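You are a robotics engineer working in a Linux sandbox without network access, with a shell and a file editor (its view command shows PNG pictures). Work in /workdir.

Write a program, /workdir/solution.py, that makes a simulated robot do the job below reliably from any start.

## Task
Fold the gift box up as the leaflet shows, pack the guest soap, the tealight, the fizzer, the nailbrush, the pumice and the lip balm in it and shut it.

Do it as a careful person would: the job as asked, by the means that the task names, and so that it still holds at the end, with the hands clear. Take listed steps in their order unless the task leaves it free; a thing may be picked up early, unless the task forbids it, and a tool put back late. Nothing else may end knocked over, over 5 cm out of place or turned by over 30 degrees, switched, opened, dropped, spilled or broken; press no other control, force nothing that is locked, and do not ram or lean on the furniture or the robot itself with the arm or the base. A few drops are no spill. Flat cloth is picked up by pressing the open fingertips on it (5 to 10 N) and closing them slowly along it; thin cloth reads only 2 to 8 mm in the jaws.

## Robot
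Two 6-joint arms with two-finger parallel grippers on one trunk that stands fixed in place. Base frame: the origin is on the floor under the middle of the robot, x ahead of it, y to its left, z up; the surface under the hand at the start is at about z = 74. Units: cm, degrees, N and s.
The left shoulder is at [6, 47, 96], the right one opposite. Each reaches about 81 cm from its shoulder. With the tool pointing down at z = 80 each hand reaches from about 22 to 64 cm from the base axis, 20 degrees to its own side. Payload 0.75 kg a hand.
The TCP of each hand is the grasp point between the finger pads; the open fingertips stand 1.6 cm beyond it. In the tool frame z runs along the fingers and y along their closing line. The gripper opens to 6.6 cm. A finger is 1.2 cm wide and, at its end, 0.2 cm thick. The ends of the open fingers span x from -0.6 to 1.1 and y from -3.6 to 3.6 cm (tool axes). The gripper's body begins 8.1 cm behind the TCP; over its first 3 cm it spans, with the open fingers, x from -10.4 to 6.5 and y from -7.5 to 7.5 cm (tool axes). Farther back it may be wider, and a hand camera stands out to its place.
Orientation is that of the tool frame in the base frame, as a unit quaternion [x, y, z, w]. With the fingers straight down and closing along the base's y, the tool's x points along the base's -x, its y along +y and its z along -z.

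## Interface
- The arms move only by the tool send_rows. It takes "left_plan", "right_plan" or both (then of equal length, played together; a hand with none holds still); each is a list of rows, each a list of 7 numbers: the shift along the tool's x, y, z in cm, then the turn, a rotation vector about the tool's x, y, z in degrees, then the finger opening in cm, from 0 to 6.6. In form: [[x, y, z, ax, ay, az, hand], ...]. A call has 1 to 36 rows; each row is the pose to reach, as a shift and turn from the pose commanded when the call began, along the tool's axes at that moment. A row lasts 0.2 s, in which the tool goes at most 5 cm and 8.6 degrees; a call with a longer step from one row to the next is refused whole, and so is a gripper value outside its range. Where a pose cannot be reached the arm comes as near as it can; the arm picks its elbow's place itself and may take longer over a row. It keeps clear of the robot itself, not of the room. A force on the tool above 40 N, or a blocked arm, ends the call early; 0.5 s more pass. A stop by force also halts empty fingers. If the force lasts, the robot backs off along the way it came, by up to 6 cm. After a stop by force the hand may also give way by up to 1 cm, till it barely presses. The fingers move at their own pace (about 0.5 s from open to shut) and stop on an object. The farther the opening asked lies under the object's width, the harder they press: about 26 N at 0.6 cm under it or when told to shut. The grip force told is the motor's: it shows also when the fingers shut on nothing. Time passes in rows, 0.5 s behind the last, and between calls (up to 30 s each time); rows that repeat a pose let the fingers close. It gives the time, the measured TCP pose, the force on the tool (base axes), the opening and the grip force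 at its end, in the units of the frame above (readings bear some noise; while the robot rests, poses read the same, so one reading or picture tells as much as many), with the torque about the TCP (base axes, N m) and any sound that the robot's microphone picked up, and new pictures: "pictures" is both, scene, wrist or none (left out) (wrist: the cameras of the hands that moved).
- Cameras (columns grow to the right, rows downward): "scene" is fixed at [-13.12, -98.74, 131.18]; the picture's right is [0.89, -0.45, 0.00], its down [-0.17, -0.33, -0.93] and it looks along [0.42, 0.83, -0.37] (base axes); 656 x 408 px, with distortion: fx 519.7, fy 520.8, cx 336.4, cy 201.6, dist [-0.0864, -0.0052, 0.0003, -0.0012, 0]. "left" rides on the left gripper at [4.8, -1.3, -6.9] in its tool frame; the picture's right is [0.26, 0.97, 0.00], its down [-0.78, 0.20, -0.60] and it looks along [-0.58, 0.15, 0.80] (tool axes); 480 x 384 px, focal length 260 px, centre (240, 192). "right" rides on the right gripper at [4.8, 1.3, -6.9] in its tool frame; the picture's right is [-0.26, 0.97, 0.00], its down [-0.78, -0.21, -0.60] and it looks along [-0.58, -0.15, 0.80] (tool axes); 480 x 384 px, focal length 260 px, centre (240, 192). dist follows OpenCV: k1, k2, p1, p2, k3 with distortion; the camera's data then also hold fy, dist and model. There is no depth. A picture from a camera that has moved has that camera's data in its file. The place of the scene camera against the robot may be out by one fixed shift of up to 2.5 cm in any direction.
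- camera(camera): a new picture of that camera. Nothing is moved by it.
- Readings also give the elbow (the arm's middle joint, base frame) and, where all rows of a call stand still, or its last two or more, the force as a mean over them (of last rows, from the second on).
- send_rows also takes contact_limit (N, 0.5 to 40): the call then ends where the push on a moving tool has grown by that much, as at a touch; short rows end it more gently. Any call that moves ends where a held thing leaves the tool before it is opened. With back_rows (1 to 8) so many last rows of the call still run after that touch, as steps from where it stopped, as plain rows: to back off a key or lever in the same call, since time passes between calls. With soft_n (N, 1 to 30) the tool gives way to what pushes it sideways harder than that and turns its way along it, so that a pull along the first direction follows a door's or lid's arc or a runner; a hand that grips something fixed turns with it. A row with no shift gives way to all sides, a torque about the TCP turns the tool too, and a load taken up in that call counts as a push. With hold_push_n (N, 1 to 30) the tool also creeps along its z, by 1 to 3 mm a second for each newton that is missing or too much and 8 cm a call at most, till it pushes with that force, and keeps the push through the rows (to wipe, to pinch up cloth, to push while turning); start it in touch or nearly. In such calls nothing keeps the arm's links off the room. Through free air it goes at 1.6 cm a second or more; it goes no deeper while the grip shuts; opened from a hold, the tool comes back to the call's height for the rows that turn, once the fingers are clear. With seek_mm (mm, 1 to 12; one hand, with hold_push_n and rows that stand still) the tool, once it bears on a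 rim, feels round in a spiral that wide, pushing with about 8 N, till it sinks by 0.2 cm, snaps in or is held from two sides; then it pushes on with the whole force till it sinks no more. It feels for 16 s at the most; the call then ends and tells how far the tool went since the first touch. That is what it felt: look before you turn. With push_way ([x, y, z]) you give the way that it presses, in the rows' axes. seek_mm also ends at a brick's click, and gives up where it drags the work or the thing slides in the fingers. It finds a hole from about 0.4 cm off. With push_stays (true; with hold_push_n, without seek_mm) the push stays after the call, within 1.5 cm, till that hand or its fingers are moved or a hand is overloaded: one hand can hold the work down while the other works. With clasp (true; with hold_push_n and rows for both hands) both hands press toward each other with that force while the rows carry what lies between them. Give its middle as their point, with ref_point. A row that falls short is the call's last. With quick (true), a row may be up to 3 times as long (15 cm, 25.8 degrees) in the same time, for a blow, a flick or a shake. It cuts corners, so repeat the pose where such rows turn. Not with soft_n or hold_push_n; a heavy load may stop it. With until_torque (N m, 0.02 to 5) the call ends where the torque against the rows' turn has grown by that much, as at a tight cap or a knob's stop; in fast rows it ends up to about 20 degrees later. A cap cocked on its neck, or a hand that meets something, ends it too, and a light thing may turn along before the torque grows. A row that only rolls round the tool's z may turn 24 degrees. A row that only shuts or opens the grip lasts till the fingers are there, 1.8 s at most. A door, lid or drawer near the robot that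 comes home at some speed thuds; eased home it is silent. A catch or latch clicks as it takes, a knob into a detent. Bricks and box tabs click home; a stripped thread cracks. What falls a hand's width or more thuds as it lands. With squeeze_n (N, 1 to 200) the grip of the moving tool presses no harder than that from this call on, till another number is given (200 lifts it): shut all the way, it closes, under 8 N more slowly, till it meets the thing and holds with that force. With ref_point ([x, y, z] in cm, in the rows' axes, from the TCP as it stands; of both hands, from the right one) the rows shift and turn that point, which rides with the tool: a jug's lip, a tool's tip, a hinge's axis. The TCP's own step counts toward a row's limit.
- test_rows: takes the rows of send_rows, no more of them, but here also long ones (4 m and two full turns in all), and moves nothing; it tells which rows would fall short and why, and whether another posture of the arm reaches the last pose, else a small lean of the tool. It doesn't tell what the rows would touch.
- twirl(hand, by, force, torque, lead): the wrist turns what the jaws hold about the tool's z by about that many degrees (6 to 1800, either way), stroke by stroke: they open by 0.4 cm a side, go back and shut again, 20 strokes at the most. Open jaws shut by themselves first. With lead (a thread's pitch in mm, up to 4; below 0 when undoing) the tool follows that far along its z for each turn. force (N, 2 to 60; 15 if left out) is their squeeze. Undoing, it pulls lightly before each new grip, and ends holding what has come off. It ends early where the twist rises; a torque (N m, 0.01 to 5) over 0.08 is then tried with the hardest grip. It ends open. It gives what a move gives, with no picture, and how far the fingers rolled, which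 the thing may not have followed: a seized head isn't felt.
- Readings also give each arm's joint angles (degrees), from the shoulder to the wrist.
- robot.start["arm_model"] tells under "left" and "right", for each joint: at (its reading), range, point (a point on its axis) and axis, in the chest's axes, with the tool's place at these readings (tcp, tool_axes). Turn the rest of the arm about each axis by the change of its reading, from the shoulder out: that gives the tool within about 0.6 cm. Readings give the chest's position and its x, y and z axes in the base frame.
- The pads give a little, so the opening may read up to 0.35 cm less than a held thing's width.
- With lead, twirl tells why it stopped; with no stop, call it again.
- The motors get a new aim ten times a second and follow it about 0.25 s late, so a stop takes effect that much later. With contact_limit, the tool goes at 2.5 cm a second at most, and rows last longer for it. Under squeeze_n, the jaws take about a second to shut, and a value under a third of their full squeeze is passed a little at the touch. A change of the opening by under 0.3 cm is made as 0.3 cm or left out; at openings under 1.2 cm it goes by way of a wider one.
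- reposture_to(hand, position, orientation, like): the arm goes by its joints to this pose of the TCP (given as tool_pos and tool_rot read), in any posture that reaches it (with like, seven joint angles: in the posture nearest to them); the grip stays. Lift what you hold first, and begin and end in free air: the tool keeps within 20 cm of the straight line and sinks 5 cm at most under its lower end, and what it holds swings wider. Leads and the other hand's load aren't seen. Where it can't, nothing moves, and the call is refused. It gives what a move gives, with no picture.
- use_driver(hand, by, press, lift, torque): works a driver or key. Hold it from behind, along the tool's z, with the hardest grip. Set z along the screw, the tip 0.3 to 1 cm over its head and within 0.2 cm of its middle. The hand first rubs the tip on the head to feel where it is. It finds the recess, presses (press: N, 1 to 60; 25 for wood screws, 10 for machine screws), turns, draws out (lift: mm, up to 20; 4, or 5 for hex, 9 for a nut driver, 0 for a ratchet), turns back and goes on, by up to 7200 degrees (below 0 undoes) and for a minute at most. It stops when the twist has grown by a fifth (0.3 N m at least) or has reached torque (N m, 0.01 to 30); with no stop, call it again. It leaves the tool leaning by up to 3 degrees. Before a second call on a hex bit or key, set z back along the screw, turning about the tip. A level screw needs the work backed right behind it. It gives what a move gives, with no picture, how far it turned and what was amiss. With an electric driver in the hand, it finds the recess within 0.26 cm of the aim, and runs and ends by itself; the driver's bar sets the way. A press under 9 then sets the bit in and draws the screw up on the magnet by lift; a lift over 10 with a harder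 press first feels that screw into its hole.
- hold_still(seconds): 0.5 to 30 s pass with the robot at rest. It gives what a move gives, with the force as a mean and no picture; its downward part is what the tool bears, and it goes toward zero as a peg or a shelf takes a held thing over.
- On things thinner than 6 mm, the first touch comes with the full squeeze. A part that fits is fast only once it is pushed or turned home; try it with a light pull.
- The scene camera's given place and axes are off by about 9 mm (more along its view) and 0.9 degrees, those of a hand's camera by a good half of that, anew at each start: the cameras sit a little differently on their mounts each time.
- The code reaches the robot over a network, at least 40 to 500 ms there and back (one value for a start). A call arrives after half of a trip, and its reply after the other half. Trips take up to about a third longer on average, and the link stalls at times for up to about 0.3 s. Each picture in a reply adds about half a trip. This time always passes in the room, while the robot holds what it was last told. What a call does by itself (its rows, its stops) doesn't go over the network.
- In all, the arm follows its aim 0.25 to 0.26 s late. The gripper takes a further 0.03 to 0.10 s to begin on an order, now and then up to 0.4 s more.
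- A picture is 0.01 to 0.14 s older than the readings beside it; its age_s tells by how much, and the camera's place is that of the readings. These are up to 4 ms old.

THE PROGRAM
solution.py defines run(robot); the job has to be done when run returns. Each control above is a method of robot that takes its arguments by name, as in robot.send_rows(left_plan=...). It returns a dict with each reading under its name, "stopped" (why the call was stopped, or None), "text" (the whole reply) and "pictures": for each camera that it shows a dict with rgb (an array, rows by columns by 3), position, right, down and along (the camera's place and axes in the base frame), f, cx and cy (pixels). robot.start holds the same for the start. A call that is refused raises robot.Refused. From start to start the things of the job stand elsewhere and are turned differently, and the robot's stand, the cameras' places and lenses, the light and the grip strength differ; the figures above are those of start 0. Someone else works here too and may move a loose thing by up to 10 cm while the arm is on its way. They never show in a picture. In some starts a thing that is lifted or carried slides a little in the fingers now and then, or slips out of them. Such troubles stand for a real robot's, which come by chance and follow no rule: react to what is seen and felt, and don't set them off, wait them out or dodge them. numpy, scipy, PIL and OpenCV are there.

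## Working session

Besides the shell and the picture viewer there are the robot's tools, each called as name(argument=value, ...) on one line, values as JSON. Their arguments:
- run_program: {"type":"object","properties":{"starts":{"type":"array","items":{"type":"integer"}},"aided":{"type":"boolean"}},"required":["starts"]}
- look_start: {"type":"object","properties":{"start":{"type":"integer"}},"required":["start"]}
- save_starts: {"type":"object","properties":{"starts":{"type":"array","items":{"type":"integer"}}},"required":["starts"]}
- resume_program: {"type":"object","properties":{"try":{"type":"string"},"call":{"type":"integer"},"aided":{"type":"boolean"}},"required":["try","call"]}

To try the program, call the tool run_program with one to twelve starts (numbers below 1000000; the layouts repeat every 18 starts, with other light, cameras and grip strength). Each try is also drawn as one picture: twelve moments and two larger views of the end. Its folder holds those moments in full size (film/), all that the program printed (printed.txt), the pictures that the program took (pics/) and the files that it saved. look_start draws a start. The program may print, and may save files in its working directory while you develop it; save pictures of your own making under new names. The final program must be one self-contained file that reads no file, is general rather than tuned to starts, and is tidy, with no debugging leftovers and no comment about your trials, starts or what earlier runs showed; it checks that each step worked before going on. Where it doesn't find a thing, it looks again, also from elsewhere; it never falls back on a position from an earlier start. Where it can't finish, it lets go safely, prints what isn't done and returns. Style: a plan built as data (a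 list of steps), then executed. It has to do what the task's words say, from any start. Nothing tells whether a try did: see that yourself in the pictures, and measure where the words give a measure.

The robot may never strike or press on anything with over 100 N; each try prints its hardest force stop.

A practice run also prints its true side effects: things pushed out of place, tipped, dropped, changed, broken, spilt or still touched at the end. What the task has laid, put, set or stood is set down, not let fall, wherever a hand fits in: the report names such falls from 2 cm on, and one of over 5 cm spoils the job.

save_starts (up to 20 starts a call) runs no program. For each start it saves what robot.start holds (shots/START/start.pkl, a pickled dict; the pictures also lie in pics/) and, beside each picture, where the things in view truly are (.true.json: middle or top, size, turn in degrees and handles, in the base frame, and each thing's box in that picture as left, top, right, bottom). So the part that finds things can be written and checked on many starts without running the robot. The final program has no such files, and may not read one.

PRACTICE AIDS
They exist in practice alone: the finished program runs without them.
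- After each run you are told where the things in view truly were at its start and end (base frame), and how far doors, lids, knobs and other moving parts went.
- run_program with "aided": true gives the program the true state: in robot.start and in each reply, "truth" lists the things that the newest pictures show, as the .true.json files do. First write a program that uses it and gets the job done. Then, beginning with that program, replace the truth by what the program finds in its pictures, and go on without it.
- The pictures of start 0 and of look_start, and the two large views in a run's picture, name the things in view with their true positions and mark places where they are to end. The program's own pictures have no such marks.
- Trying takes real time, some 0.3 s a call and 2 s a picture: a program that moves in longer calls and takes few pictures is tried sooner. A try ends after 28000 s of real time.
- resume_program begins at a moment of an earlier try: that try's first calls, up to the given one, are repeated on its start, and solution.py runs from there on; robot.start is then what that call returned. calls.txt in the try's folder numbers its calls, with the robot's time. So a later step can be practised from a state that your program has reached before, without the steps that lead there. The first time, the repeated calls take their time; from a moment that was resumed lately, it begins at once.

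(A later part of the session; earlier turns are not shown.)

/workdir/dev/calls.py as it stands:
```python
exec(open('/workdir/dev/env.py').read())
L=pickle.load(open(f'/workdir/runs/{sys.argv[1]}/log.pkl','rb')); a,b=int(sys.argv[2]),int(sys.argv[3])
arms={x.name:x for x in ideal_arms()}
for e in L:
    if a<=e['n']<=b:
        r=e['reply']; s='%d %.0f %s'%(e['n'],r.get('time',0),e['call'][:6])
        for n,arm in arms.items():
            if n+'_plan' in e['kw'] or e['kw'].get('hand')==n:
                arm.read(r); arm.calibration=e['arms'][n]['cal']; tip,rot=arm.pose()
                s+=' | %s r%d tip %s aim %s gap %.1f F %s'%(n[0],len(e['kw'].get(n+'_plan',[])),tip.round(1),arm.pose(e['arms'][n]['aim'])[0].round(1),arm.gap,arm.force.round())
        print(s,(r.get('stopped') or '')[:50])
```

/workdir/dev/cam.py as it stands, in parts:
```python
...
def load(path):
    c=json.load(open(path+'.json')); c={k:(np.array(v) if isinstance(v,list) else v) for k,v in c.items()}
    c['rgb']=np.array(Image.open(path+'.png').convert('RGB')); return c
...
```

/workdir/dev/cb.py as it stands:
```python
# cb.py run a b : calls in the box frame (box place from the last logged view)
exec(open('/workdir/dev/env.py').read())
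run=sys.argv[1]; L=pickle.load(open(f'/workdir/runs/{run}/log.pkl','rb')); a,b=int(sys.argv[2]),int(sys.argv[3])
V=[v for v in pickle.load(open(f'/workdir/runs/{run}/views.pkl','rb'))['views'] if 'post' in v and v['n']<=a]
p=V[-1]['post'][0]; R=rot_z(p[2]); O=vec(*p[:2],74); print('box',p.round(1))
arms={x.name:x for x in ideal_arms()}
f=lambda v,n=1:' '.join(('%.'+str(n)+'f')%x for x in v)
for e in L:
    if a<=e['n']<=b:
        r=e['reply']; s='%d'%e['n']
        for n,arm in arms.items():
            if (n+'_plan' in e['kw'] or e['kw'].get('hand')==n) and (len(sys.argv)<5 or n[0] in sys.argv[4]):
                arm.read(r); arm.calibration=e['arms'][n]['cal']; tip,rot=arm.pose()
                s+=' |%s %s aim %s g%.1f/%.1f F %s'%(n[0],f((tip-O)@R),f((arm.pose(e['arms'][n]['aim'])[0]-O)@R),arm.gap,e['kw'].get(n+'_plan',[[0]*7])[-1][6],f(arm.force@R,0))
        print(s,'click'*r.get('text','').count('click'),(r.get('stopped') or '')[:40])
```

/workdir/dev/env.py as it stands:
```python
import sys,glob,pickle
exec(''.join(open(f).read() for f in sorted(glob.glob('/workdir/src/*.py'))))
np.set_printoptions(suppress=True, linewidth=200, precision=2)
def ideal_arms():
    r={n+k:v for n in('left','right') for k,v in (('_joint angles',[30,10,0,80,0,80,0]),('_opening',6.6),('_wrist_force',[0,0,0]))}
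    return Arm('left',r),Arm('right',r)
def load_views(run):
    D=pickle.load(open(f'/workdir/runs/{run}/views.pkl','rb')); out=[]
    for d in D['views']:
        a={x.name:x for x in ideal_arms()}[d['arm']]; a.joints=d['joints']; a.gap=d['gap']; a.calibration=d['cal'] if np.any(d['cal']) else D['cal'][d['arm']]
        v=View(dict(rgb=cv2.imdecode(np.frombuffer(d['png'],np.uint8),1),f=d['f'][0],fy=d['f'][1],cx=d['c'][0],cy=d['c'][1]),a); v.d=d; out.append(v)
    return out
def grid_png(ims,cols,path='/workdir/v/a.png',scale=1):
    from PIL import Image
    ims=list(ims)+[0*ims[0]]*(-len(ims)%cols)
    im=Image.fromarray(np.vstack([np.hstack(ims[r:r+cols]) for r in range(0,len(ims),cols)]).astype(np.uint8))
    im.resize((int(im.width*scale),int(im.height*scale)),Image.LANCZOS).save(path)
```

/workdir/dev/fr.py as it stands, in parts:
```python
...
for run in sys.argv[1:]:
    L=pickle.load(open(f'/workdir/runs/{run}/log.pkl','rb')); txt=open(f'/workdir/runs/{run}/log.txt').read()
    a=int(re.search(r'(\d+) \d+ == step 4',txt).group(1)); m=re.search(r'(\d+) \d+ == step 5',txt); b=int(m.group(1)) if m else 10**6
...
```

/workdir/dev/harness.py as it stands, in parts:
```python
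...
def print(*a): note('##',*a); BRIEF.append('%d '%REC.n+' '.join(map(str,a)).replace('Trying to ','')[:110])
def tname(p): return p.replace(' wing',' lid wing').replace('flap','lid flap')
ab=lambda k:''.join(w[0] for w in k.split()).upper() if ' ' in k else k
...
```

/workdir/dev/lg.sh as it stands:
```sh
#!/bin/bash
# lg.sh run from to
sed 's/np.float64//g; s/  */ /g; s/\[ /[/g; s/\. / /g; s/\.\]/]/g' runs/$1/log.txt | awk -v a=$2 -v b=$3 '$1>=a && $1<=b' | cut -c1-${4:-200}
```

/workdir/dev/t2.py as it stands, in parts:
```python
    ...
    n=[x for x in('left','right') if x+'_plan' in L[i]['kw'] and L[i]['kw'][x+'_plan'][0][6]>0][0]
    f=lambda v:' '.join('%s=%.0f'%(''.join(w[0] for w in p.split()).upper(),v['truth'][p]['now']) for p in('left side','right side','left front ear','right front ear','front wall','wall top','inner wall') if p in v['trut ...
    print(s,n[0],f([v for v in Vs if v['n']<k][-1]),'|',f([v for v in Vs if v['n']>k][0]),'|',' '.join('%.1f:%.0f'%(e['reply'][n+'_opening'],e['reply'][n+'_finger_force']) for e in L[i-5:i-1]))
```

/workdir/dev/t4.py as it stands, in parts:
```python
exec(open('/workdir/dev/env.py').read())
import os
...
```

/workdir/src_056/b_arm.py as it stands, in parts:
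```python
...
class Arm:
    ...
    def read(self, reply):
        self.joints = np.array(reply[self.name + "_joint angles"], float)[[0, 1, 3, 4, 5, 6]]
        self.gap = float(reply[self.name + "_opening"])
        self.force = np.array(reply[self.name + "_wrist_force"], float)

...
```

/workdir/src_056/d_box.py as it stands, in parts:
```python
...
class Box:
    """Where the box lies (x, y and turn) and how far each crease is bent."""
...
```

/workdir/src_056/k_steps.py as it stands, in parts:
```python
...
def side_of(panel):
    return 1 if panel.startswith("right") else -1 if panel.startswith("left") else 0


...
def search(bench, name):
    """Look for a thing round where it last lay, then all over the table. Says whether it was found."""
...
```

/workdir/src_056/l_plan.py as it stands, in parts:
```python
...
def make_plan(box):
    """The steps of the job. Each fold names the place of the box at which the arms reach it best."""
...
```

```bash
cd /workdir && cat > dev/pr.py <<'E'
# pr.py runs: every pry with its outcome
exec(open('/workdir/dev/env.py').read())
import re
def tname(p): return p.replace(' wing',' lid wing').replace('flap','lid flap')
tot={}
for run in sys.argv[1:]:
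    lines=open(f'/workdir/runs/{run}/log.txt').read().split('\n'); Vs=pickle.load(open(f'/workdir/runs/{run}/views.pkl','rb'))['views']
    L={e['n']:e for e in pickle.load(open(f'/workdir/runs/{run}/log.pkl','rb'))}
    first=Vs[0]['place']; plan=make_plan(Box(first)); step=None; out=''
    for k,l in enumerate(lines):
        m=re.search(r'== step (\d+)',l)
        if m: step=int(m.group(1)); out+='\n   %d:'%step if step in(0,1,4,7,8,9) else ''
        if step not in(0,1,4,7,8,9) or ' miss ' not in l: continue
        n=int(l.split()[0]); e=L[n]; plans=[v for kk,v in e['kw'].items() if kk.endswith('_plan') and v[-1][6]>6]
        if not plans or len(plans[0])<14 or ' miss ' not in lines[k-1] or int(lines[k-1].split()[0])!=n-1: continue
        if len([x for kk,x in L[n-1]['kw'].items() if kk.endswith('_plan')][0])<5 or not L[n+1]['pics']: continue
        g=lambda s:np.array(re.search(r'miss \[(.*?)\]',s).group(1).split(),float)
        panel='front wall' if step==4 else plan[step].arguments[0]
        v=[v for v in Vs if v['n']>n and 'post' in v][:2]; v=[x for x in v if tname(panel) in x['fresh']] or v
        true=v[0]['truth'].get(tname(panel),{}).get('now',np.nan); est=v[0]['post'][1][panel]
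        ax=1 if step in(4,8) else 0; sg=-1 if (step==4 or side_of(panel)<0) else 1
        a,b=g(lines[k-1]),g(l)
        out+=' [%d e%+.1f z%+.1f > %+.1f z%+.1f = %.0f/%.0f]'%(n,sg*a[ax],a[2],sg*b[ax],b[2],true,est)
        tot.setdefault(step,[]).append(true>(2.5 if step==4 else 3))
    print(run[-7:],out.replace('\n  ',' '))
print({k:'%d/%d'%(sum(v),len(v)) for k,v in tot.items()})
E
python dev/pr.py 056_start{18,20,21,23,24,25,26,27,28,30,31,32}
```

```text
start18   0: [34 e-4.6 z+0.3 > -4.4 z+0.6 = 0/5] [40 e-0.1 z+0.0 > +0.4 z-0.6 = 7/10]  1: [71 e+0.0 z-0.1 > -5.3 z+0.0 = 12/11]  4: [128 e+0.0 z+0.0 > -1.4 z+0.5 = 3/2]  7: [208 e+0.1 z+0.1 > -2.9 z-0.4 = 8/5] [214 e-0.2 z-0.0 > -0.5 z+0.1 = 19/19]  8: [243 e-0.0 z+0.1 > -0.1 z+0.3 = 15/14]  9: [271 e-1.8 z+0.5 > -1.7 z+0.8 = 0/-0] [277 e+0.1 z+0.1 > +0.3 z-0.1 = 9/8]
start20   0: [26 e-3.4 z+0.4 > -3.5 z+0.6 = 0/7] [48 e-3.5 z+0.4 > -3.4 z+0.7 = 0/6] [123 e-0.0 z-0.0 > +0.1 z-0.2 = 10/8]  1: [153 e-0.1 z-0.0 > -3.8 z-0.5 = 0/0] [157 e+0.1 z+0.1 > -3.8 z-0.6 = 0/-0] [161 e-0.0 z-0.1 > -0.0 z+0.1 = 11/10]  4: [227 e-0.1 z+0.1 > -1.6 z+0.4 = 1/-2] [231 e-0.2 z+0.1 > -0.7 z+0.2 = 5/4]  7: [303 e-0.1 z+0.1 > -3.0 z-0.3 = 0/-3] [307 e-0.1 z-0.0 > -3.2 z-0.4 = 0/-3] [311 e-0.0 z+0.1 > -3.9 z+0.0 = 10/5]  8: [340 e+0.1 z-0.0 > -1.5 z+0.6 = 4/2] [344 e+0.0 z-0.0 > -0.4 z+0.4 = 20/19]  9: [373 e-0.0 z-0.0 > +0.2 z-0.5 = 8/10]
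start21   0: [26 e-1.8 z+0.4 > -1.9 z+0.9 = 0/-1] [32 e+0.0 z-0.1 > +0.1 z+0.0 = 12/11]  1: [75 e-0.2 z-0.0 > -0.1 z-0.1 = 11/10]  4: [128 e-0.1 z-0.0 > -0.4 z+0.1 = 4/3]
start23   0: [35 e-0.1 z-0.1 > +0.1 z-0.4 = 9/7]  1: [86 e-0.0 z+0.1 > -0.1 z+0.3 = 14/12]  4: [139 e-1.8 z+0.4 > -1.6 z+0.4 = -0/4] [164 e-1.9 z+0.3 > -1.7 z+0.4 = 0/2] [170 e-0.0 z-0.1 > -0.4 z+0.3 = 4/9]  7: [271 e-0.0 z+0.0 > -3.5 z-0.1 = 9/6]  8: [291 e+0.0 z+0.1 > -0.2 z+0.5 = 18/12]  9: [320 e-0.1 z+0.0 > +0.2 z-0.4 = 8/8]
start24   0: [26 e-0.0 z-0.0 > +0.3 z-0.3 = 9/7]  1: [49 e-0.2 z-0.1 > -5.1 z-0.4 = 8/8]  4: [113 e-0.1 z+0.0 > -0.8 z+0.3 = 2/4]  7: [207 e-0.1 z+0.0 > -2.4 z-0.4 = 0/2] [211 e+0.1 z+0.1 > -2.4 z-0.4 = 0/2] [215 e-0.1 z+0.1 > +0.1 z+0.1 = 12/7]  8: [244 e-0.1 z+0.1 > -1.3 z+0.6 = 0/-1] [250 e-0.0 z+0.1 > -1.3 z+0.6 = 3/2] [256 e-0.1 z+0.1 > -0.1 z+0.3 = 17/16]  9: [284 e-0.1 z+0.1 > +0.0 z-0.4 = 8/7] [290 e-0.0 z-0.0 > -1.2 z+0.4 = 29/29]
start25   0: [35 e-0.0 z+0.0 > +0.2 z-0.4 = 8/6] [41 e-0.1 z-0.0 > -0.8 z+0.3 = 22/21]  1: [82 e+0.1 z+0.1 > -6.2 z-0.1 = 6/6] [88 e-0.1 z-0.0 > -3.0 z+0.1 = 36/5]  4: [152 e-0.0 z+0.1 > -1.3 z+0.4 = 0/1] [158 e-0.1 z+0.2 > -0.5 z+0.2 = 6/6]
start26   0: [43 e-2.6 z+0.3 > -2.6 z+0.8 = 0/-3] [49 e-0.1 z-0.1 > -0.1 z-0.2 = 10/6] [55 e-0.1 z+0.0 > -1.3 z+0.5 = 26/13]  1: [99 e-0.0 z+0.1 > -0.0 z+0.1 = 13/11]  4: [153 e-0.1 z+0.1 > -0.4 z+0.2 = 4/2] [159 e+0.0 z+0.1 > -0.6 z+0.3 = 8/8]  7: [302 e-0.1 z-0.1 > -0.1 z+0.1 = 12/12]  8: [322 e-1.4 z+0.4 > -1.5 z+0.6 = 0/1] [328 e-0.0 z-0.0 > -0.1 z+0.3 = 13/13]  9: [356 e-2.1 z+0.4 > -2.2 z+0.7 = 0/2] [362 e+0.0 z+0.0 > +0.2 z-0.3 = 8/9]
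start27   0: [26 e-0.1 z+0.0 > -0.3 z+0.3 = 15/14]  1: [56 e-0.1 z+0.0 > -3.8 z-0.6 = -0/-1] [60 e-0.1 z-0.1 > -3.8 z-0.5 = 0/-1] [64 e-0.1 z+0.0 > -0.3 z+0.1 = 14/12]  4: [117 e-0.1 z-0.0 > -1.8 z+0.5 = 0/-1] [121 e-0.1 z-0.0 > -0.7 z+0.2 = 6/7]
start28   0: [35 e-2.2 z+0.4 > -2.0 z+0.7 = 0/1] [41 e-0.1 z-0.0 > +0.1 z-0.1 = 11/11]  1: [64 e-0.1 z+0.1 > -2.0 z+0.4 = 12/0]  4: [131 e-0.1 z+0.1 > -0.4 z+0.2 = 3/2]  7: [202 e-0.1 z+0.1 > +0.0 z+0.1 = 12/12]  8: [222 e-0.0 z+0.1 > -1.4 z+0.6 = 10/10]  9: [251 e+0.0 z-0.0 > +0.3 z-0.4 = 9/12]
start30   0: [26 e-0.1 z-0.0 > +0.2 z-0.3 = 10/9]  1: [60 e-0.0 z-0.0 > -6.2 z+0.2 = 12/12]  4: [112 e-0.0 z+0.0 > -1.8 z+0.4 = 1/-2] [116 e-0.1 z+0.0 > -0.7 z+0.3 = 6/6]  7: [260 e-0.1 z+0.0 > +0.1 z+0.1 = 13/11]  8: [294 e-0.1 z+0.0 > -1.4 z+0.6 = 2/3] [300 e-0.0 z+0.0 > -0.4 z+0.3 = 19/17]  9: [329 e-0.1 z+0.0 > +0.2 z-0.6 = 7/7] [335 e+0.0 z-0.0 > -2.2 z+0.8 = 38/36]
start31   0: [26 e-0.0 z+0.0 > +0.1 z+0.0 = 11/8]  1: [69 e-0.2 z+0.1 > -0.2 z+0.3 = 13/12]  4: [147 e-0.1 z+0.1 > -1.6 z+0.2 = 1/-2] [151 e-0.1 z+0.1 > -0.6 z+0.2 = 5/5]  7: [239 e-0.1 z+0.1 > -3.3 z-0.4 = 3/-0] [243 e-0.0 z-0.0 > -0.2 z+0.2 = 16/16]  8: [263 e-1.4 z+0.4 > -1.4 z+0.6 = 0/-1] [270 e+0.1 z+0.1 > -1.5 z+0.7 = 3/0] [274 e-0.1 z+0.1 > -0.2 z+0.3 = 16/15]  9: [302 e-1.5 z+0.5 > -1.7 z+0.9 = 0/1] [308 e+0.1 z+0.1 > +0.4 z-0.4 = 7/7] [314 e+0.0 z+0.1 > -0.7 z+0.5 = 24/24]
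start32   0: [35 e-0.2 z+0.1 > -0.3 z+0.2 = 14/14]  1: [103 e-0.1 z+0.1 > -4.2 z-0.1 = 9/8]  4: [156 e-0.1 z+0.0 > -1.7 z+0.4 = 1/-1] [160 e-0.2 z+0.1 > -0.8 z+0.2 = 7/6]  7: [231 e-0.0 z+0.0 > -3.4 z-0.4 = 1/-2] [235 e-0.1 z+0.1 > -0.2 z+0.1 = 15/13]  8: [255 e-1.4 z+0.3 > -1.5 z+0.7 = 0/1] [261 e-0.1 z+0.0 > -1.4 z+0.7 = 6/6] [267 e+0.1 z+0.1 > -0.5 z+0.4 = 23/22]  9: [303 e-0.1 z+0.0 > +0.1 z-0.3 = 8/9]
{0: '14/20', 1: '13/17', 4: '12/21', 7: '10/16', 8: '12/18', 9: '12/15'}
```

```bash
cd /workdir && for x in "28 33 35 l" "28 39 41 l" "26 354 356 l" "26 360 362 l" "31 261 263 r" "31 268 270 r" "20 24 26 l" "20 46 48 l"; do set -- $x; python dev/cb.py 056_start$1 $2 $3 | cut -c1-150; done
```

```text
box [  38.    -2.  -159.5]
33 |r 12.0 0.1 1.0 aim 12.2 0.2 -0.0 g6.6/6.6 F 11 10 24  
34 |l -3.6 -0.4 0.8 aim 0.5 -2.0 -3.6 g0.0/0.0 F -4 -7 32 |r 8.4 1.4 1.4 aim 8.6 1.5 1.4 g6.6/6.6 F -2 0 -6  
35 |r 8.1 1.4 5.1 aim 8.1 1.4 5.1 g6.6/6.6 F 1 -1 -7  
box [  38.    -1.8 -159.5]
39 |r 12.0 -0.0 1.0 aim 12.2 0.2 0.4 g6.6/6.6 F 10 9 16  
40 |l -3.5 -0.1 0.9 aim 0.5 -1.7 -3.6 g0.0/0.0 F -2 -12 31 |r 10.5 0.4 0.9 aim 8.6 1.5 1.4 g6.6/6.6 F 7 -1 -4  
41 |r 10.1 0.4 4.2 aim 8.0 1.4 5.1 g6.6/6.6 F 12 1 -4  
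box [ 41.6  12.3 190.3]
354 |r 10.8 18.1 0.8 aim 11.0 18.4 -0.3 g6.6/6.6 F 2 5 18  
355 |l -3.1 14.0 0.6 aim 1.3 13.2 -4.5 g0.0/0.0 F 0 -10 30 |r 7.2 19.5 1.3 aim 7.2 19.7 1.1 g6.6/6.6 F 1 1 -6  
356 |r 6.8 19.4 4.5 aim 6.7 19.5 4.6 g6.6/6.6 F -0 -1 -7  
box [ 41.9  12.3 189.8]
360 |r 10.8 18.3 0.7 aim 11.0 18.3 0.1 g6.6/6.6 F -1 -1 15  
361 |l -3.0 14.0 0.6 aim 1.5 13.2 -4.5 g0.0/0.0 F -3 -8 30 |r 9.3 18.6 0.7 aim 7.2 19.7 1.1 g6.6/6.6 F 12 1 -4  
362 |r 9.1 18.8 3.3 aim 6.6 19.5 4.5 g6.6/6.6 F 12 2 -7  
box [ 39.9   7.1 170.1]
261 |r -0.0 27.7 1.0 aim 0.2 28.0 0.1 g6.6/6.6 F 7 6 14  
262 |l -0.2 15.2 0.8 aim 3.2 14.9 -3.8 g0.0/0.0 F 6 -14 32 |r 1.1 25.1 1.4 aim 1.0 25.2 1.2 g6.6/6.6 F 0 1 -5  
263 |r 0.8 24.7 4.6 aim 0.9 24.6 4.6 g6.6/6.6 F 1 2 -5  
box [ 40.    7.2 170.3]
268 |r -0.0 27.9 0.9 aim 0.2 28.0 0.5 g6.6/6.6 F 6 5 8  
269 |l -0.1 15.3 0.8 aim 3.3 15.0 -3.8 g0.0/0.0 F 5 -14 31 |r 0.4 26.6 1.0 aim 1.0 25.1 1.2 g6.6/6.6 F -1 9 -5  
270 |r 0.9 24.7 4.7 aim 0.9 24.7 4.6 g6.6/6.6 F 0 -0 -6  
box [ 44.5  -5.2 172.6]
24 |l 12.0 -0.2 0.9 aim 12.2 -0.4 -0.5 g6.6/6.6 F 6 -11 18  
25 |l 7.2 -2.1 1.3 aim 7.1 -2.3 1.1 g6.6/6.6 F 1 -1 -3 |r -2.8 -0.6 0.7 aim 1.0 -0.2 -3.7 g0.0/0.0 F -5 5 30  
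26 |l 6.6 -2.1 4.9 aim 6.5 -2.1 5.1 g6.6/6.6 F 1 -2 -7  
box [ 44.6  -4.4 172.2]
46 |l 12.0 -0.1 0.9 aim 12.2 -0.4 -0.5 g6.6/6.6 F 7 -10 18  
47 |l 7.1 -2.2 1.4 aim 7.3 -2.3 1.2 g6.6/6.6 F 0 1 -3 |r -2.7 0.3 0.4 aim 1.1 0.6 -3.8 g0.0/0.0 F 3 11 30  
48 |l 6.5 -2.2 5.1 aim 6.5 -2.1 5.1 g6.6/6.6 F 0 -0 -6  
```

```bash
cd /workdir && dev/lg.sh 056_start20 51 58 100; dev/lg.sh 056_start20 126 137 100;  dev/lg.sh 056_start28 42 53 100; dev/lg.sh 056_start28 224 235 100; dev/lg.sh 056_start28 204 214 100; python dev/calls.py 2>&1 | head -3
```

```text
53 142 miss [-2.5 -1.82 0.4 ] F [11 -10 2]
54 143 miss [-1.11 -0.88 0.06] F [10 -10 3]
55 144 miss [-0.86 -0.8 -0.12] F [10 -9 2]
56 144 miss [-0.52 -0.78 -0.31] F [12 -11 3]
57 145 miss [-0.13 -0.58 -0.53] F [12 -11 3]
128 312 miss [-0.95 0.16 0.34] F [11 8 3]
129 312 miss [-0.85 0.25 0.1 ] F [11 6 4]
130 313 miss [-0.54 0.25 -0.05] F [11 8 6]
131 314 miss [-0.06 0.16 0.34] F [13 14 15]
132 315 miss [0.23 -0.07 0.83] F [13 18 24]
133 316 miss [0.09 -0.08 0.45] F [8 7 21]
134 317 miss [-0.04 -0.05 0.19] F [7 5 18]
136 322 glance r* #42 [(0.86)] RS=86~2 RFE=-35~2 RBE=-38~2 err [-0.3 -0.3 0.3] | RBE=-36 RS=86
136 322 == step 1 fold up the far side
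43 118 glance r* #25 [(0.78)] RS=11~3 err [-0.1 0.1 -0 ] | RS=11
46 126 miss [-0.4 0.11 0.35] F [14 2 6]
47 127 miss [-0.35 0.13 0.2 ] F [12 1 5]
48 128 miss [-0.3 0.19 0.13] F [11 0 5]
49 128 miss [-0.13 0.1 0.36] F [13 6 13]
50 129 miss [0.11 0.13 0.69] F [16 10 24]
51 130 miss [-0.19 0.15 0.45] F [11 4 22]
52 131 miss [-0.29 0.12 0.1 ] F [3 -2 18]
224 585 glance r* #62 [(0.97)] WT=90~4 IW=89~4 flap=10~3 err [-0.1 0.2 0.1] | LF=10
227 592 miss [0.2 -0.73 0.46] F [4 12 4]
228 593 miss [0.21 -0.51 0.45] F [5 10 6]
229 594 miss [0.17 -0.26 0.27] F [8 11 6]
230 595 miss [0.21 -0.17 0.29] F [6 10 7]
231 596 miss [0.18 -0.25 0.2 ] F [5 10 7]
233 602 glance r* #63 [(0.95)] WT=90~4 IW=89~4 flap=64~2 err [-0.1 0.3 0.3] | LF=63
233 602 == step 9 fold the near wing of the lid
235 607 shift [39.8 7.6 170.1] -> [41.5 10 180 ]
204 534 glance r* #58 [(0.96)] WT=90~4 IW=89~4 LW=12~2 err [-0.1 0 0 ] | LLW=12
207 542 miss [0.23 -0.57 0.46] F [-11 -3 -2]
208 543 miss [0.82 -0.6 0.04] F [-9 -1 -1]
209 544 miss [0.87 -0.54 -0.12] F [-7 -2 4]
210 545 miss [1.17 -0.46 -0.75] F [-3 -3 6]
211 545 miss [0.62 -0.44 -0.14] F [1 -1 12]
213 551 glance r* #59 [(0.76)] WT=90~4 IW=89~4 LW=91~2 err [-0.2 0 0.1] | LLW=92
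213 551 == step 8 fold the flap of the lid
Traceback (most recent call last):
  File "/workdir/dev/calls.py", line 2, in <module>
    L=pickle.load(open(f'/workdir/runs/{sys.argv[1]}/log.pkl','rb')); a,b=int(sys.argv[2]),int(sys.argv[3])
```

```bash
cd /workdir && wc -l src/*.py && cat src/k_steps.py
```

```text
    98 src/a_geom.py
   131 src/b_arm.py
   124 src/c_hands.py
   165 src/d_box.py
   153 src/e_view.py
   163 src/f_track.py
   159 src/g_survey.py
   181 src/g_table.py
   105 src/h_stroke.py
   250 src/i_folds.py
   354 src/j_work.py
   459 src/k_steps.py
    66 src/l_plan.py
  2408 total


# ---------------------------------------------------------------- the steps

def chart_table(bench):
    """Calibrate on the flat box, then find the table's edge, the leaflet and the things to pack."""
    place, views = survey(bench.hands)
    bench.box = Box(place)
    for arm in bench.hands.arms:
        bench.park(arm)
    for arm in bench.hands.arms:
        views += bench.scout(arm, table_side(arm, 24), 3, (36, 44, 52))
        bench.park(arm)
    chart = Chart(views, 0, bench.edge)
    bench.edge = min(chart.near_edge(), place[0] - 8)
    bench.leaflet = chart.leaflet(bench.edge)
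    bench.wares = find_wares(views, WARES, bench.edge, bench.blocks())
    for name in WARES:
        if name not in bench.wares:
            search(bench, name)


def table_side(arm, edge):
    return np.array([(x, -arm.sign * y, TABLE) for x in np.arange(edge, 77, 4) for y in range(10, 55, 4)])


def side_of(panel):
    return 1 if panel.startswith("right") else -1 if panel.startswith("left") else 0


def overhang(bench, box, panel, along):
    """Whether a flat panel's edge hangs over that of the table; None where the two are too close to tell."""
    ends = [box.on(panel, PANELS[panel].length + away, along)[0] - bench.edge for away in (0, 1.3)]
    return True if max(ends) < -1.2 else False if min(ends) > 1 else None


def pry(bench, arm, turn_of_hand, panel, along, hinge, push):
    """Lift a flat panel by its edge till its crease keeps it off the table."""
    for aside, harder in ((0, 0), (0, 0), (0.7, 2), (-0.7, 0), (0, 3), (0.7, -2)):
        hanging = bool(overhang(bench, bench.box, panel, along))
        stroke = prying(bench.box, panel, along + aside, hinge, push + harder, hanging)
        touches = stroke.touches
        bench.run(arm, stroke, turn_of_hand, touches[1:3])
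        if not hanging:
            bench.depth[arm] += np.clip(bench.miss(arm, stroke, touches[2])[2], -0.8, 0.8)
        bench.run(arm, stroke, turn_of_hand, touches[3:7])
        at_edge = bench.miss(arm, stroke, touches[6])
        bench.run(arm, stroke, turn_of_hand, touches[7:13], 1.2)
        slipped = (bench.miss(arm, stroke, touches[12]) - at_edge) @ stroke.facing > 1.5
        bench.run(arm, stroke, turn_of_hand, touches[13:] + touches[:1], 8, 2, pictures="wrist")
        bench.expect({hinge: bench.box.angles[hinge] + (0 if slipped else 9)}, 8)
        if slipped and bench.glance(arm) and bench.box.angles[hinge] < 3:
            continue
        bench.look(hinge)
        if lifted(bench.box, panel):
            return
        bench.enter(arm, stroke, turn_of_hand)
    raise Failed("the %s stays flat" % hinge)


def lifted(box, panel):
    return box.on(panel, PANELS[panel].length, 0, -CARD / 2)[2] > TABLE + 0.5


def fold_up(bench, panel, along, holds, bend, least, station):
    """Pry a panel up and bend it so far over that it springs back to at least an angle."""
    if bench.box.angles[panel] >= least:
        return
    if bench.box.angles[panel] > 60:
        bend = min(bend + 10, 170)

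    def make(box):
        stroke, hanging = bending(box.bent({panel: max(box.angles[panel], 12)}), panel, along, bend), overhang(
            bench, box, panel, along)
        if not lifted(box, panel):
            first = prying(box, panel, along, panel, 10, hanging)
            stroke = None if hanging is None else first._replace(touches=first.touches + stroke.touches)
        return stroke, [holding(box, -side_of(panel) * x, y, 23) for x, y in holds]

    arm, turn_of_hand = bench.prepare(make, station)
    if not lifted(bench.box, panel):
        pry(bench, arm, turn_of_hand, panel, along, panel, 10)
    for _ in range(3):
        stroke = bending(bench.box, panel, along, bend)
        bench.enter(arm, stroke, turn_of_hand)
        bench.expect({panel: 0.6 * (bend - 13)}, 90)
        bench.run(arm, stroke, turn_of_hand, stroke.touches[1:-10])
        bench.expect({ear: -20 for ear in family(panel)[1:]}, 45)
        bench.drive(arm, stroke, turn_of_hand, stroke.touches[-10:-5])
        bench.run(arm, stroke, turn_of_hand, stroke.touches[-5:])
        bench.look(panel)
        if bench.box.angles[panel] >= least or not lifted(bench.box, panel):
            break
        if bench.box.angles[panel] > least - 25:
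            bend = min(bend + (least + 4 - bench.box.angles[panel]) / 0.6, 172)
    if bench.box.angles[panel] < least - 3:
        raise Failed("the %s springs back too far" % panel)


def turn_in(bench, ear, station):
    """Sweep an ear in so far that it springs back to about square."""
    end = np.sign(PANELS[ear].crease[1])
    side, bend = PANELS[ear].parent, 155
    if bench.doubts[ear] > 5:
        bench.look(ear)
    if bench.box.angles[ear] >= 78:
        return
    arm, turn_of_hand = bench.prepare(lambda box: (sweeping(box, ear, bend), [
        holding(box, -side_of(ear) * x, -end * y, 15) for x, y in ((2, 2), (4, 3.5), (0, 4))]), station)
    for _ in range(3):
        stroke = sweeping(bench.box, ear, bend)
        bench.enter(arm, stroke, turn_of_hand)
        bench.expect({ear: 50}, 100)
        bench.expect({side: bench.box.angles[side]}, 6)
        bench.run(arm, stroke, turn_of_hand, stroke.touches[1:10], 8, 3)
        bench.run(arm, stroke, turn_of_hand, stroke.touches[10:], 7)
        bench.expect({ear: 88}, 100)
        bench.look(ear)
        if bench.box.angles[ear] >= 78:
            return
        bend = min(bend + 8, 170)
    raise Failed("the %s springs back too far" % ear)


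def front_locked(box):
    return box.angles["front wall"] > 82 and box.angles["wall top"] + box.angles["inner wall"] > 168


def lock_front(bench, station):
    """Raise the front wall, roll its inner half over the ears and click its tabs into the base."""
    if front_locked(bench.box):
        return
    if not lifted(bench.box, "inner wall"):
        arm, turn_of_hand = bench.prepare(lambda box: (prying(box, "inner wall", 0, "front wall", 8, False),
                                                       [holding(box, 0, y, 20) for y in (4, 6)]), station)
        pry(bench, arm, turn_of_hand, "inner wall", 0, "front wall", 8)
    arm, turn_of_hand = bench.prepare(lambda box: (rolling(box), [holding(box, 0, y, 22) for y in (1, 3, 5)]), station)
    stroke, touches = rolling(bench.box), locking(bench.box)

    def run(part, speed=3, rest=1, **options):
        """The wall comes and goes between the fingers, which the robot takes for a thing that was lost."""
        for _ in range(3):
            try:
                return bench.run(arm, stroke, turn_of_hand, part, speed, rest, **options)
            except Failed as trouble:
                if "left the tool" not in str(trouble):
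                    raise
                part = part[-1:]

    bench.hands.clicks = 0
    bench.expect(rolled(50, 70), 90)
    run(stroke.touches[1:7])
    for touch in stroke.touches[7:]:
        run([touch])
    run(touches[:1], rest=3)
    run(touches[1:3], 5, 2)
    run(touches[3:4], rest=5, squeeze_n=10)
    for touch in touches[4:7]:
        run([touch], rest=2)
        if bench.hands.clicks > 1:
            break
    run(touches[7:9], 5, 2, squeeze_n=200)
    run(touches[9:11], 5, 3)
    if bench.hands.clicks:
        run(touches[11:13], rest=2)
    run(touches[13:], 6)
    bench.look("front wall")
    if not front_locked(bench.box):
        raise Failed("the front wall is not locked")


def with_base_holds(stroke):
    """A stroke on the lid and holds on the base that are out of the lid's way."""
    states = sorted((touch.box for touch in stroke.touches), key=lid_slope)[-3:]
    return stroke, [holding(stroke.touches[0].box, 0, y, 18, states) for y in (-2, 0)] + [
        steadying(stroke.touches[0].box, 0, 18, states)]


def lid_slope(box):
    return box.angles["back wall"] + box.angles["lid"]


def raise_back(bench, wing, station):
    """Swing the lid up by a wing to start the back wall's crease, then push the back wall upright."""
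    if lid_slope(bench.box) < 14:
        arm, turn_of_hand = bench.prepare(lambda box: with_base_holds(hoisting(box, wing)), station)
        stroke = hoisting(bench.box, wing)
        bench.expect({"back wall": 22}, 30)
        bench.expect({"lid": 0}, 2)
        for first, last, rest in ((1, 2, 1), (2, 3, 4), (3, 9, 1), (9, 11, 0), (11, 12, 3), (12, 13, 0)):
            bench.run(arm, stroke, turn_of_hand, stroke.touches[first:last], rest=rest)
        bench.look("back wall", "lid")
        if lid_slope(bench.box) < 14:
            raise Failed("the back wall stays flat")
    if lid_slope(bench.box) < 35:
        arm, turn_of_hand = bench.prepare(lambda box: with_base_holds(raising(box)), station)
        stroke = raising(bench.box)
        bench.expect({"back wall": 40}, 25)
        bench.expect({"lid": 5, "flap": bench.box.angles["flap"]}, 4)
        bench.run(arm, stroke, turn_of_hand, stroke.touches[1:-4])
        bench.run(arm, stroke, turn_of_hand, stroke.touches[-4:], 8)
        bench.look("back wall", "lid")
        if lid_slope(bench.box) < 35:
            raise Failed("the back wall sinks back")


def lid_shut(box):
    return box.angles["back wall"] > 80 and box.angles["back wall"] + box.angles["lid"] > 174


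def shutting_strokes(box):
    return shutting(box), [steadying(box, 0, 18, [touch.box for touch in lowering(box)[-3:]])]


def lid_under(bench, arm):
    """The lid's angle as the fingertip that presses on it tells."""
    _, y, z = (arm.pose()[0] - bench.box.point(0, 7.3, 4.84)) @ rot_z(bench.box.place[2])
    return 94.6 - heading((-y, z))


def shut_lid(bench, station):
    """Push the lid over, tuck its flap in behind the front wall and press it down."""
    if lid_shut(bench.box):
        return
    if bench.box.angles["lid"] > 25:
        bench.expect({"flap": 60}, 70)
        bench.look("flap")
    arm, turn_of_hand = bench.prepare(shutting_strokes, station)
    stroke, touches = shutting(bench.box), lowering(bench.box)
    other, hold, held = bench.holder
    bench.expect({"back wall": 60, "lid": 50}, 90)
    bench.run(arm, stroke, turn_of_hand, touches[1:], 4)
    other.steady, bench.holder = False, None
    clear = Touch(bench.box.point(0, -10.5, 8.5), bench.box)
    bench.run(other, hold, held, [hold.touches[-3], clear], 6)
    for fold in (115, 122, 130):
        lid, flap = lid_under(bench, arm), bench.box.angles["flap"]
        bench.expect({"back wall": 90, "lid": lid}, 90)
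        bench.run(other, hold, held, [on_flap(bench.box, lid, flap, 0, away) for away in (1.5, 0)], 4)
        bench.drive_both(((arm, stroke, turn_of_hand), (other, hold, held)), tucking(bench.box, fold))
        bench.run(other, hold, held, [clear], 5)
        bench.run(arm, stroke, turn_of_hand, pressing_shut(bench.box)[:1], 3)
        if lid_under(bench, arm) > 79:
            break
        bench.run(arm, stroke, turn_of_hand, touches[-1:], 3)
    else:
        raise Failed("the flap does not go in")
    for touch in pressing_shut(bench.box)[1:]:
        bench.run(arm, stroke, turn_of_hand, [touch], 3)
    bench.expect({"back wall": 88, "lid": 93}, 90)
    bench.expect({"flap": 86}, 2)
    bench.park(other)
    bench.look("lid")
    if not lid_shut(bench.box):
        raise Failed("the lid does not stay shut")


# ---------------------------------------------------------------- packing

GRIP = 10


def inside(box, place):
    return bool(np.all(np.abs((place - box.place)[:2] @ rot_z(box.place[2])[:2, :2]) < (9, 7.4)))


def contents(bench, box):
    return [WARES[name].block(slot_place(box, slot)) for name, slot in bench.packed.items()]


def sight_ware(bench, views, name, reach=3):
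    """Note where views show a thing, and any other that is not packed yet. Says whether they show it.
    Within a reach of where it last lay its shape is enough, for it may have turned over."""
    names = [other for other in WARES if other not in bench.packed]
    found = find_wares(views, names, bench.edge, bench.box.blocks() + [bench.leaflet])
    if name not in found:
        found |= find_inside(views[-1], name, bench.box, contents(bench, bench.box))
    if name not in found:
        likes = find_wares(views, [name], bench.edge, bench.box.blocks() + bench.things(name), 0.2)
        found |= {name: place for place in likes.values() if np.hypot(*(place - bench.wares.get(name, 0))[:2]) < reach}
    bench.wares |= {other: place for other, place in found.items() if other == name or other not in bench.wares
                    or np.hypot(*(place - bench.wares[other])[:2]) < 12}
    return name in found


def search(bench, name):
    """Look for a thing round where it last lay, then all over the table. Says whether it was found."""
    areas = [(arm, table_side(arm, bench.edge + 2), 4, (30, 38, 46)) for arm in bench.hands.arms]
    if name in bench.wares:
        last = vec(*bench.wares[name][:2], TABLE)
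        areas.sort(key=lambda area: area[0].sign * last[1])
        areas[:0] = [(areas[0][0], middle + vec(*product((-8, 0, 8), (-8, 0, 8), (0,))), 2, (28, 35, 42))
                     for middle in (last, bench.box.point(0, 0))]
    views = []
    for arm, *area in areas:
        bench.park(bench.hands.other(arm))
        for view in bench.scout(arm, *area):
            views.append(view)
            if sight_ware(bench, [view], name):
                return True
    return bool(views) and sight_ware(bench, views, name, np.inf)


def slot_place(box, slot):
    return vec(*box.point(*slot[:2])[:2], box.place[2] + slot[2])


def lean_of(turns):
    """How far hands lean about their closing line, toward their camera's side or away from it."""
    return np.round(np.degrees(np.arcsin(turns[..., 2, 0])))


class Haul(NamedTuple):
    """A thing's way to a target in the box or on the table; the fingers close across it, or askew by an angle."""
    name: str
    target: tuple
    boxed: bool
    skew: float = 0

    @property
    def width(self):
        return WARES[self.name].size[1 if abs(self.skew) < 45 else 0]

    def held_by(self, arm):
        return -0.6 < arm.gap - self.width < 0.6 + abs(self.skew) / 30

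    def stroke(self, box, place, play):
        yaws = range(0, 360, 15) if WARES[self.name].round else (0, 180)
        turns = ramps(rot_z(place[2] + self.skew)[:, 1], (0,), yaws, range(0, 46, 9))
        return handling(box, vec(*place[:2], TABLE + CARD * inside(box, place)), turns,
                        min(self.width + play + abs(self.skew) / 25, WIDE_OPEN))

    def taking(self, box, place):
        return self.stroke(box, place, 1.2 if inside(box, place) else 2.4)

    def putting(self, box):
        return self.stroke(box, slot_place(box, self.target) if self.boxed else vec(*self.target), 0.5)


def share_haul(bench, box, haul):
    """The best worth, arm and turns of its hand for a haul; the hand leans alike at both ends."""
    best = 0.0, None, None, None
    things = bench.things(haul.name) + contents(bench, box)
    for arm in bench.hands.arms:
        takes, taking = rank(arm, haul.taking(box, bench.wares[haul.name]), things)
        if len(takes):
            puts, putting = rank(arm, haul.putting(box), things)
            worth = (0.8 * np.minimum(taking[:, None], putting) + 0.1 * (taking[:, None] + putting)
                     - 0.002 * np.abs(lean_of(puts))) * (lean_of(takes)[:, None] == lean_of(puts))
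            if worth.size and worth.max() > best[0]:
                i, k = np.unravel_index(worth.argmax(), worth.shape)
                best = worth.max(), arm, takes[i], puts[k]
    return best


def take_ware(bench, haul):
    """Grip a thing where it lies. Gives the arm, its stroke and its hand's turns for both ends of the haul."""
    name = haul.name
    for _ in range(4):
        _, arm, take, put = share_haul(bench, bench.box, haul)
        if arm is None:
            raise Failed("no way is found to move the %s" % name)
        planned = bench.wares[name]
        bench.park(bench.hands.other(arm))
        bench.enter(arm, haul.taking(bench.box, planned), take, picture=True)
        if not sight_ware(bench, [bench.hands.view(arm)], name) and not search(bench, name):
            raise Failed("the %s is not found" % name)
        twist = wrap(2 * (bench.wares[name] - planned)[2]) / 2
        if np.hypot(*(bench.wares[name] - planned)[:2]) < 1.5 and abs(twist) < 15:
            break
    else:
        raise Failed("the %s does not lie still" % name)
    stroke, take = haul.taking(bench.box, bench.wares[name]), rot_z(twist) @ take
    _, near, down = stroke.touches
    bench.enter(arm, stroke, take)
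    bench.run(arm, stroke, take, [near, down], 7, 2)
    bench.run(arm, stroke, take, [down._replace(opening=0.01)], rest=7, squeeze_n=GRIP)
    if not haul.held_by(arm):
        raise Failed("the %s is not in the fingers" % name)
    return arm, stroke, take, put


def bring(bench, arm, stroke, turn_of_hand, **options):
    bench.travel(arm, arm.reach(*stroke.pose(stroke.touches[0], turn_of_hand))[0], 0.01, 1.5, **options)


def lay_ware(bench, haul, arm, stroke, turn_of_hand):
    """Set the held thing down from above, and lift the hand off it."""
    above, near, down = stroke.touches
    bench.run(arm, stroke, turn_of_hand, [touch._replace(opening=0.01)
                                          for touch in (above, near, down._replace(force=-1.5 * UP))], 6, 2)
    if not haul.held_by(arm):
        raise Failed("the %s has slipped out" % haul.name)
    bench.run(arm, stroke, turn_of_hand, [down], rest=3)
    bench.run(arm, stroke, turn_of_hand, [near, above], 8, 0, squeeze_n=200)
    bench.run(arm, stroke, turn_of_hand, [above._replace(opening=WIDE_OPEN)], rest=3, pictures="wrist")


def carry_ware(bench, haul):
    """Take a thing to its target, or after a trouble back to where it lay. Gives the arm, which is left above it."""
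    arm, stroke, take, put = take_ware(bench, haul)
    planned = bench.box.place
    try:
        bench.run(arm, stroke, take, [stroke.touches[0]._replace(opening=0.01)], 10, 0)
        bring(bench, arm, haul.putting(bench.box), put, picture=haul.boxed)
        if haul.boxed and not bench.glance(arm):
            bench.look(busy=arm)
            bench.park(bench.hands.other(arm))
        bench.check_place(planned)
        lay_ware(bench, haul, arm, haul.putting(bench.box), put)
    except (Failed, bench.hands.robot.Refused):
        if haul.held_by(arm):
            tip, rot = arm.pose()
            bench.hands.move(arm, [(np.maximum(tip, (-np.inf, -np.inf, TABLE + 8.5)), rot)])
            bring(bench, arm, stroke, take)
            lay_ware(bench, haul, arm, stroke, take)
        else:
            bench.wares[haul.name] = vec(*arm.pose()[0][:2], 0)
        raise
    return arm


def fetch(bench, name):
    """Move a thing that the hand reaches only at a slant to a free spot nearer to its arm."""
    place = bench.wares[name]
    spots = np.array(list(product(np.arange(bench.edge + 7, 54, 2), np.sign(place[1]) * np.arange(20, 50, 2), (TABLE,))))
    spots = spots[distance(spots, bench.box.blocks() + bench.things(name)) > 7]
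    spots = spots[np.argsort(np.hypot(spots[:, 0] - 44, np.abs(spots[:, 1]) - 38))[:12:4]]
    hauls = [Haul(name, (*spot[:2], angle), False, skew) for spot in spots for angle, skew in (
        [(0, 0)] if WARES[name].round else product((0, 45, -45, 90), (0, 15, -15, 30, -30, 90, 78, 102)))]
    if not hauls:
        raise Failed("there is no free spot for the %s" % name)
    haul = max(hauls, key=lambda h: share_haul(bench, bench.box, h)[0] / (1 + abs(h.skew) / 60))
    carry_ware(bench, haul)
    bench.wares[name] = vec(*haul.target)


def pack(bench, name, slot):
    """Lay a thing in its place in the box."""
    haul = Haul(name, slot, True)
    if name not in bench.wares and not search(bench, name):
        raise Failed("the %s is not found" % name)
    place = bench.wares[name]
    if not inside(bench.box, place):
        stroke = haul.taking(Box((-100, 0, 0)), place)
        upright = stroke._replace(turns=stroke.turns[np.abs(lean_of(stroke.turns)) < 20])
        if max(rank(arm, upright, bench.things(name))[1].max(initial=0) for arm in bench.hands.arms) < 0.2:
            fetch(bench, name)
        lid_side = bench.wares[name][1] * bench.box.way(0, 1)[1] > 0
        bench.settle(lambda box: share_haul(bench, box, haul)[0], (37, -7 if lid_side else 7, 180))
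    if inside(bench.box, place) and not share_haul(bench, bench.box, haul)[0]:
        slot = wrap(place - bench.box.place) @ rot_z(bench.box.place[2])
    else:
        arm = carry_ware(bench, haul)
        bench.glance(arm)
        if covered(bench.hands.view(arm), bench.box.point(*slot[:2], CARD + 1.6)) < -0.5:
            raise Failed("the %s is not in its place" % name)
    del bench.wares[name]
    bench.packed[name] = slot
```

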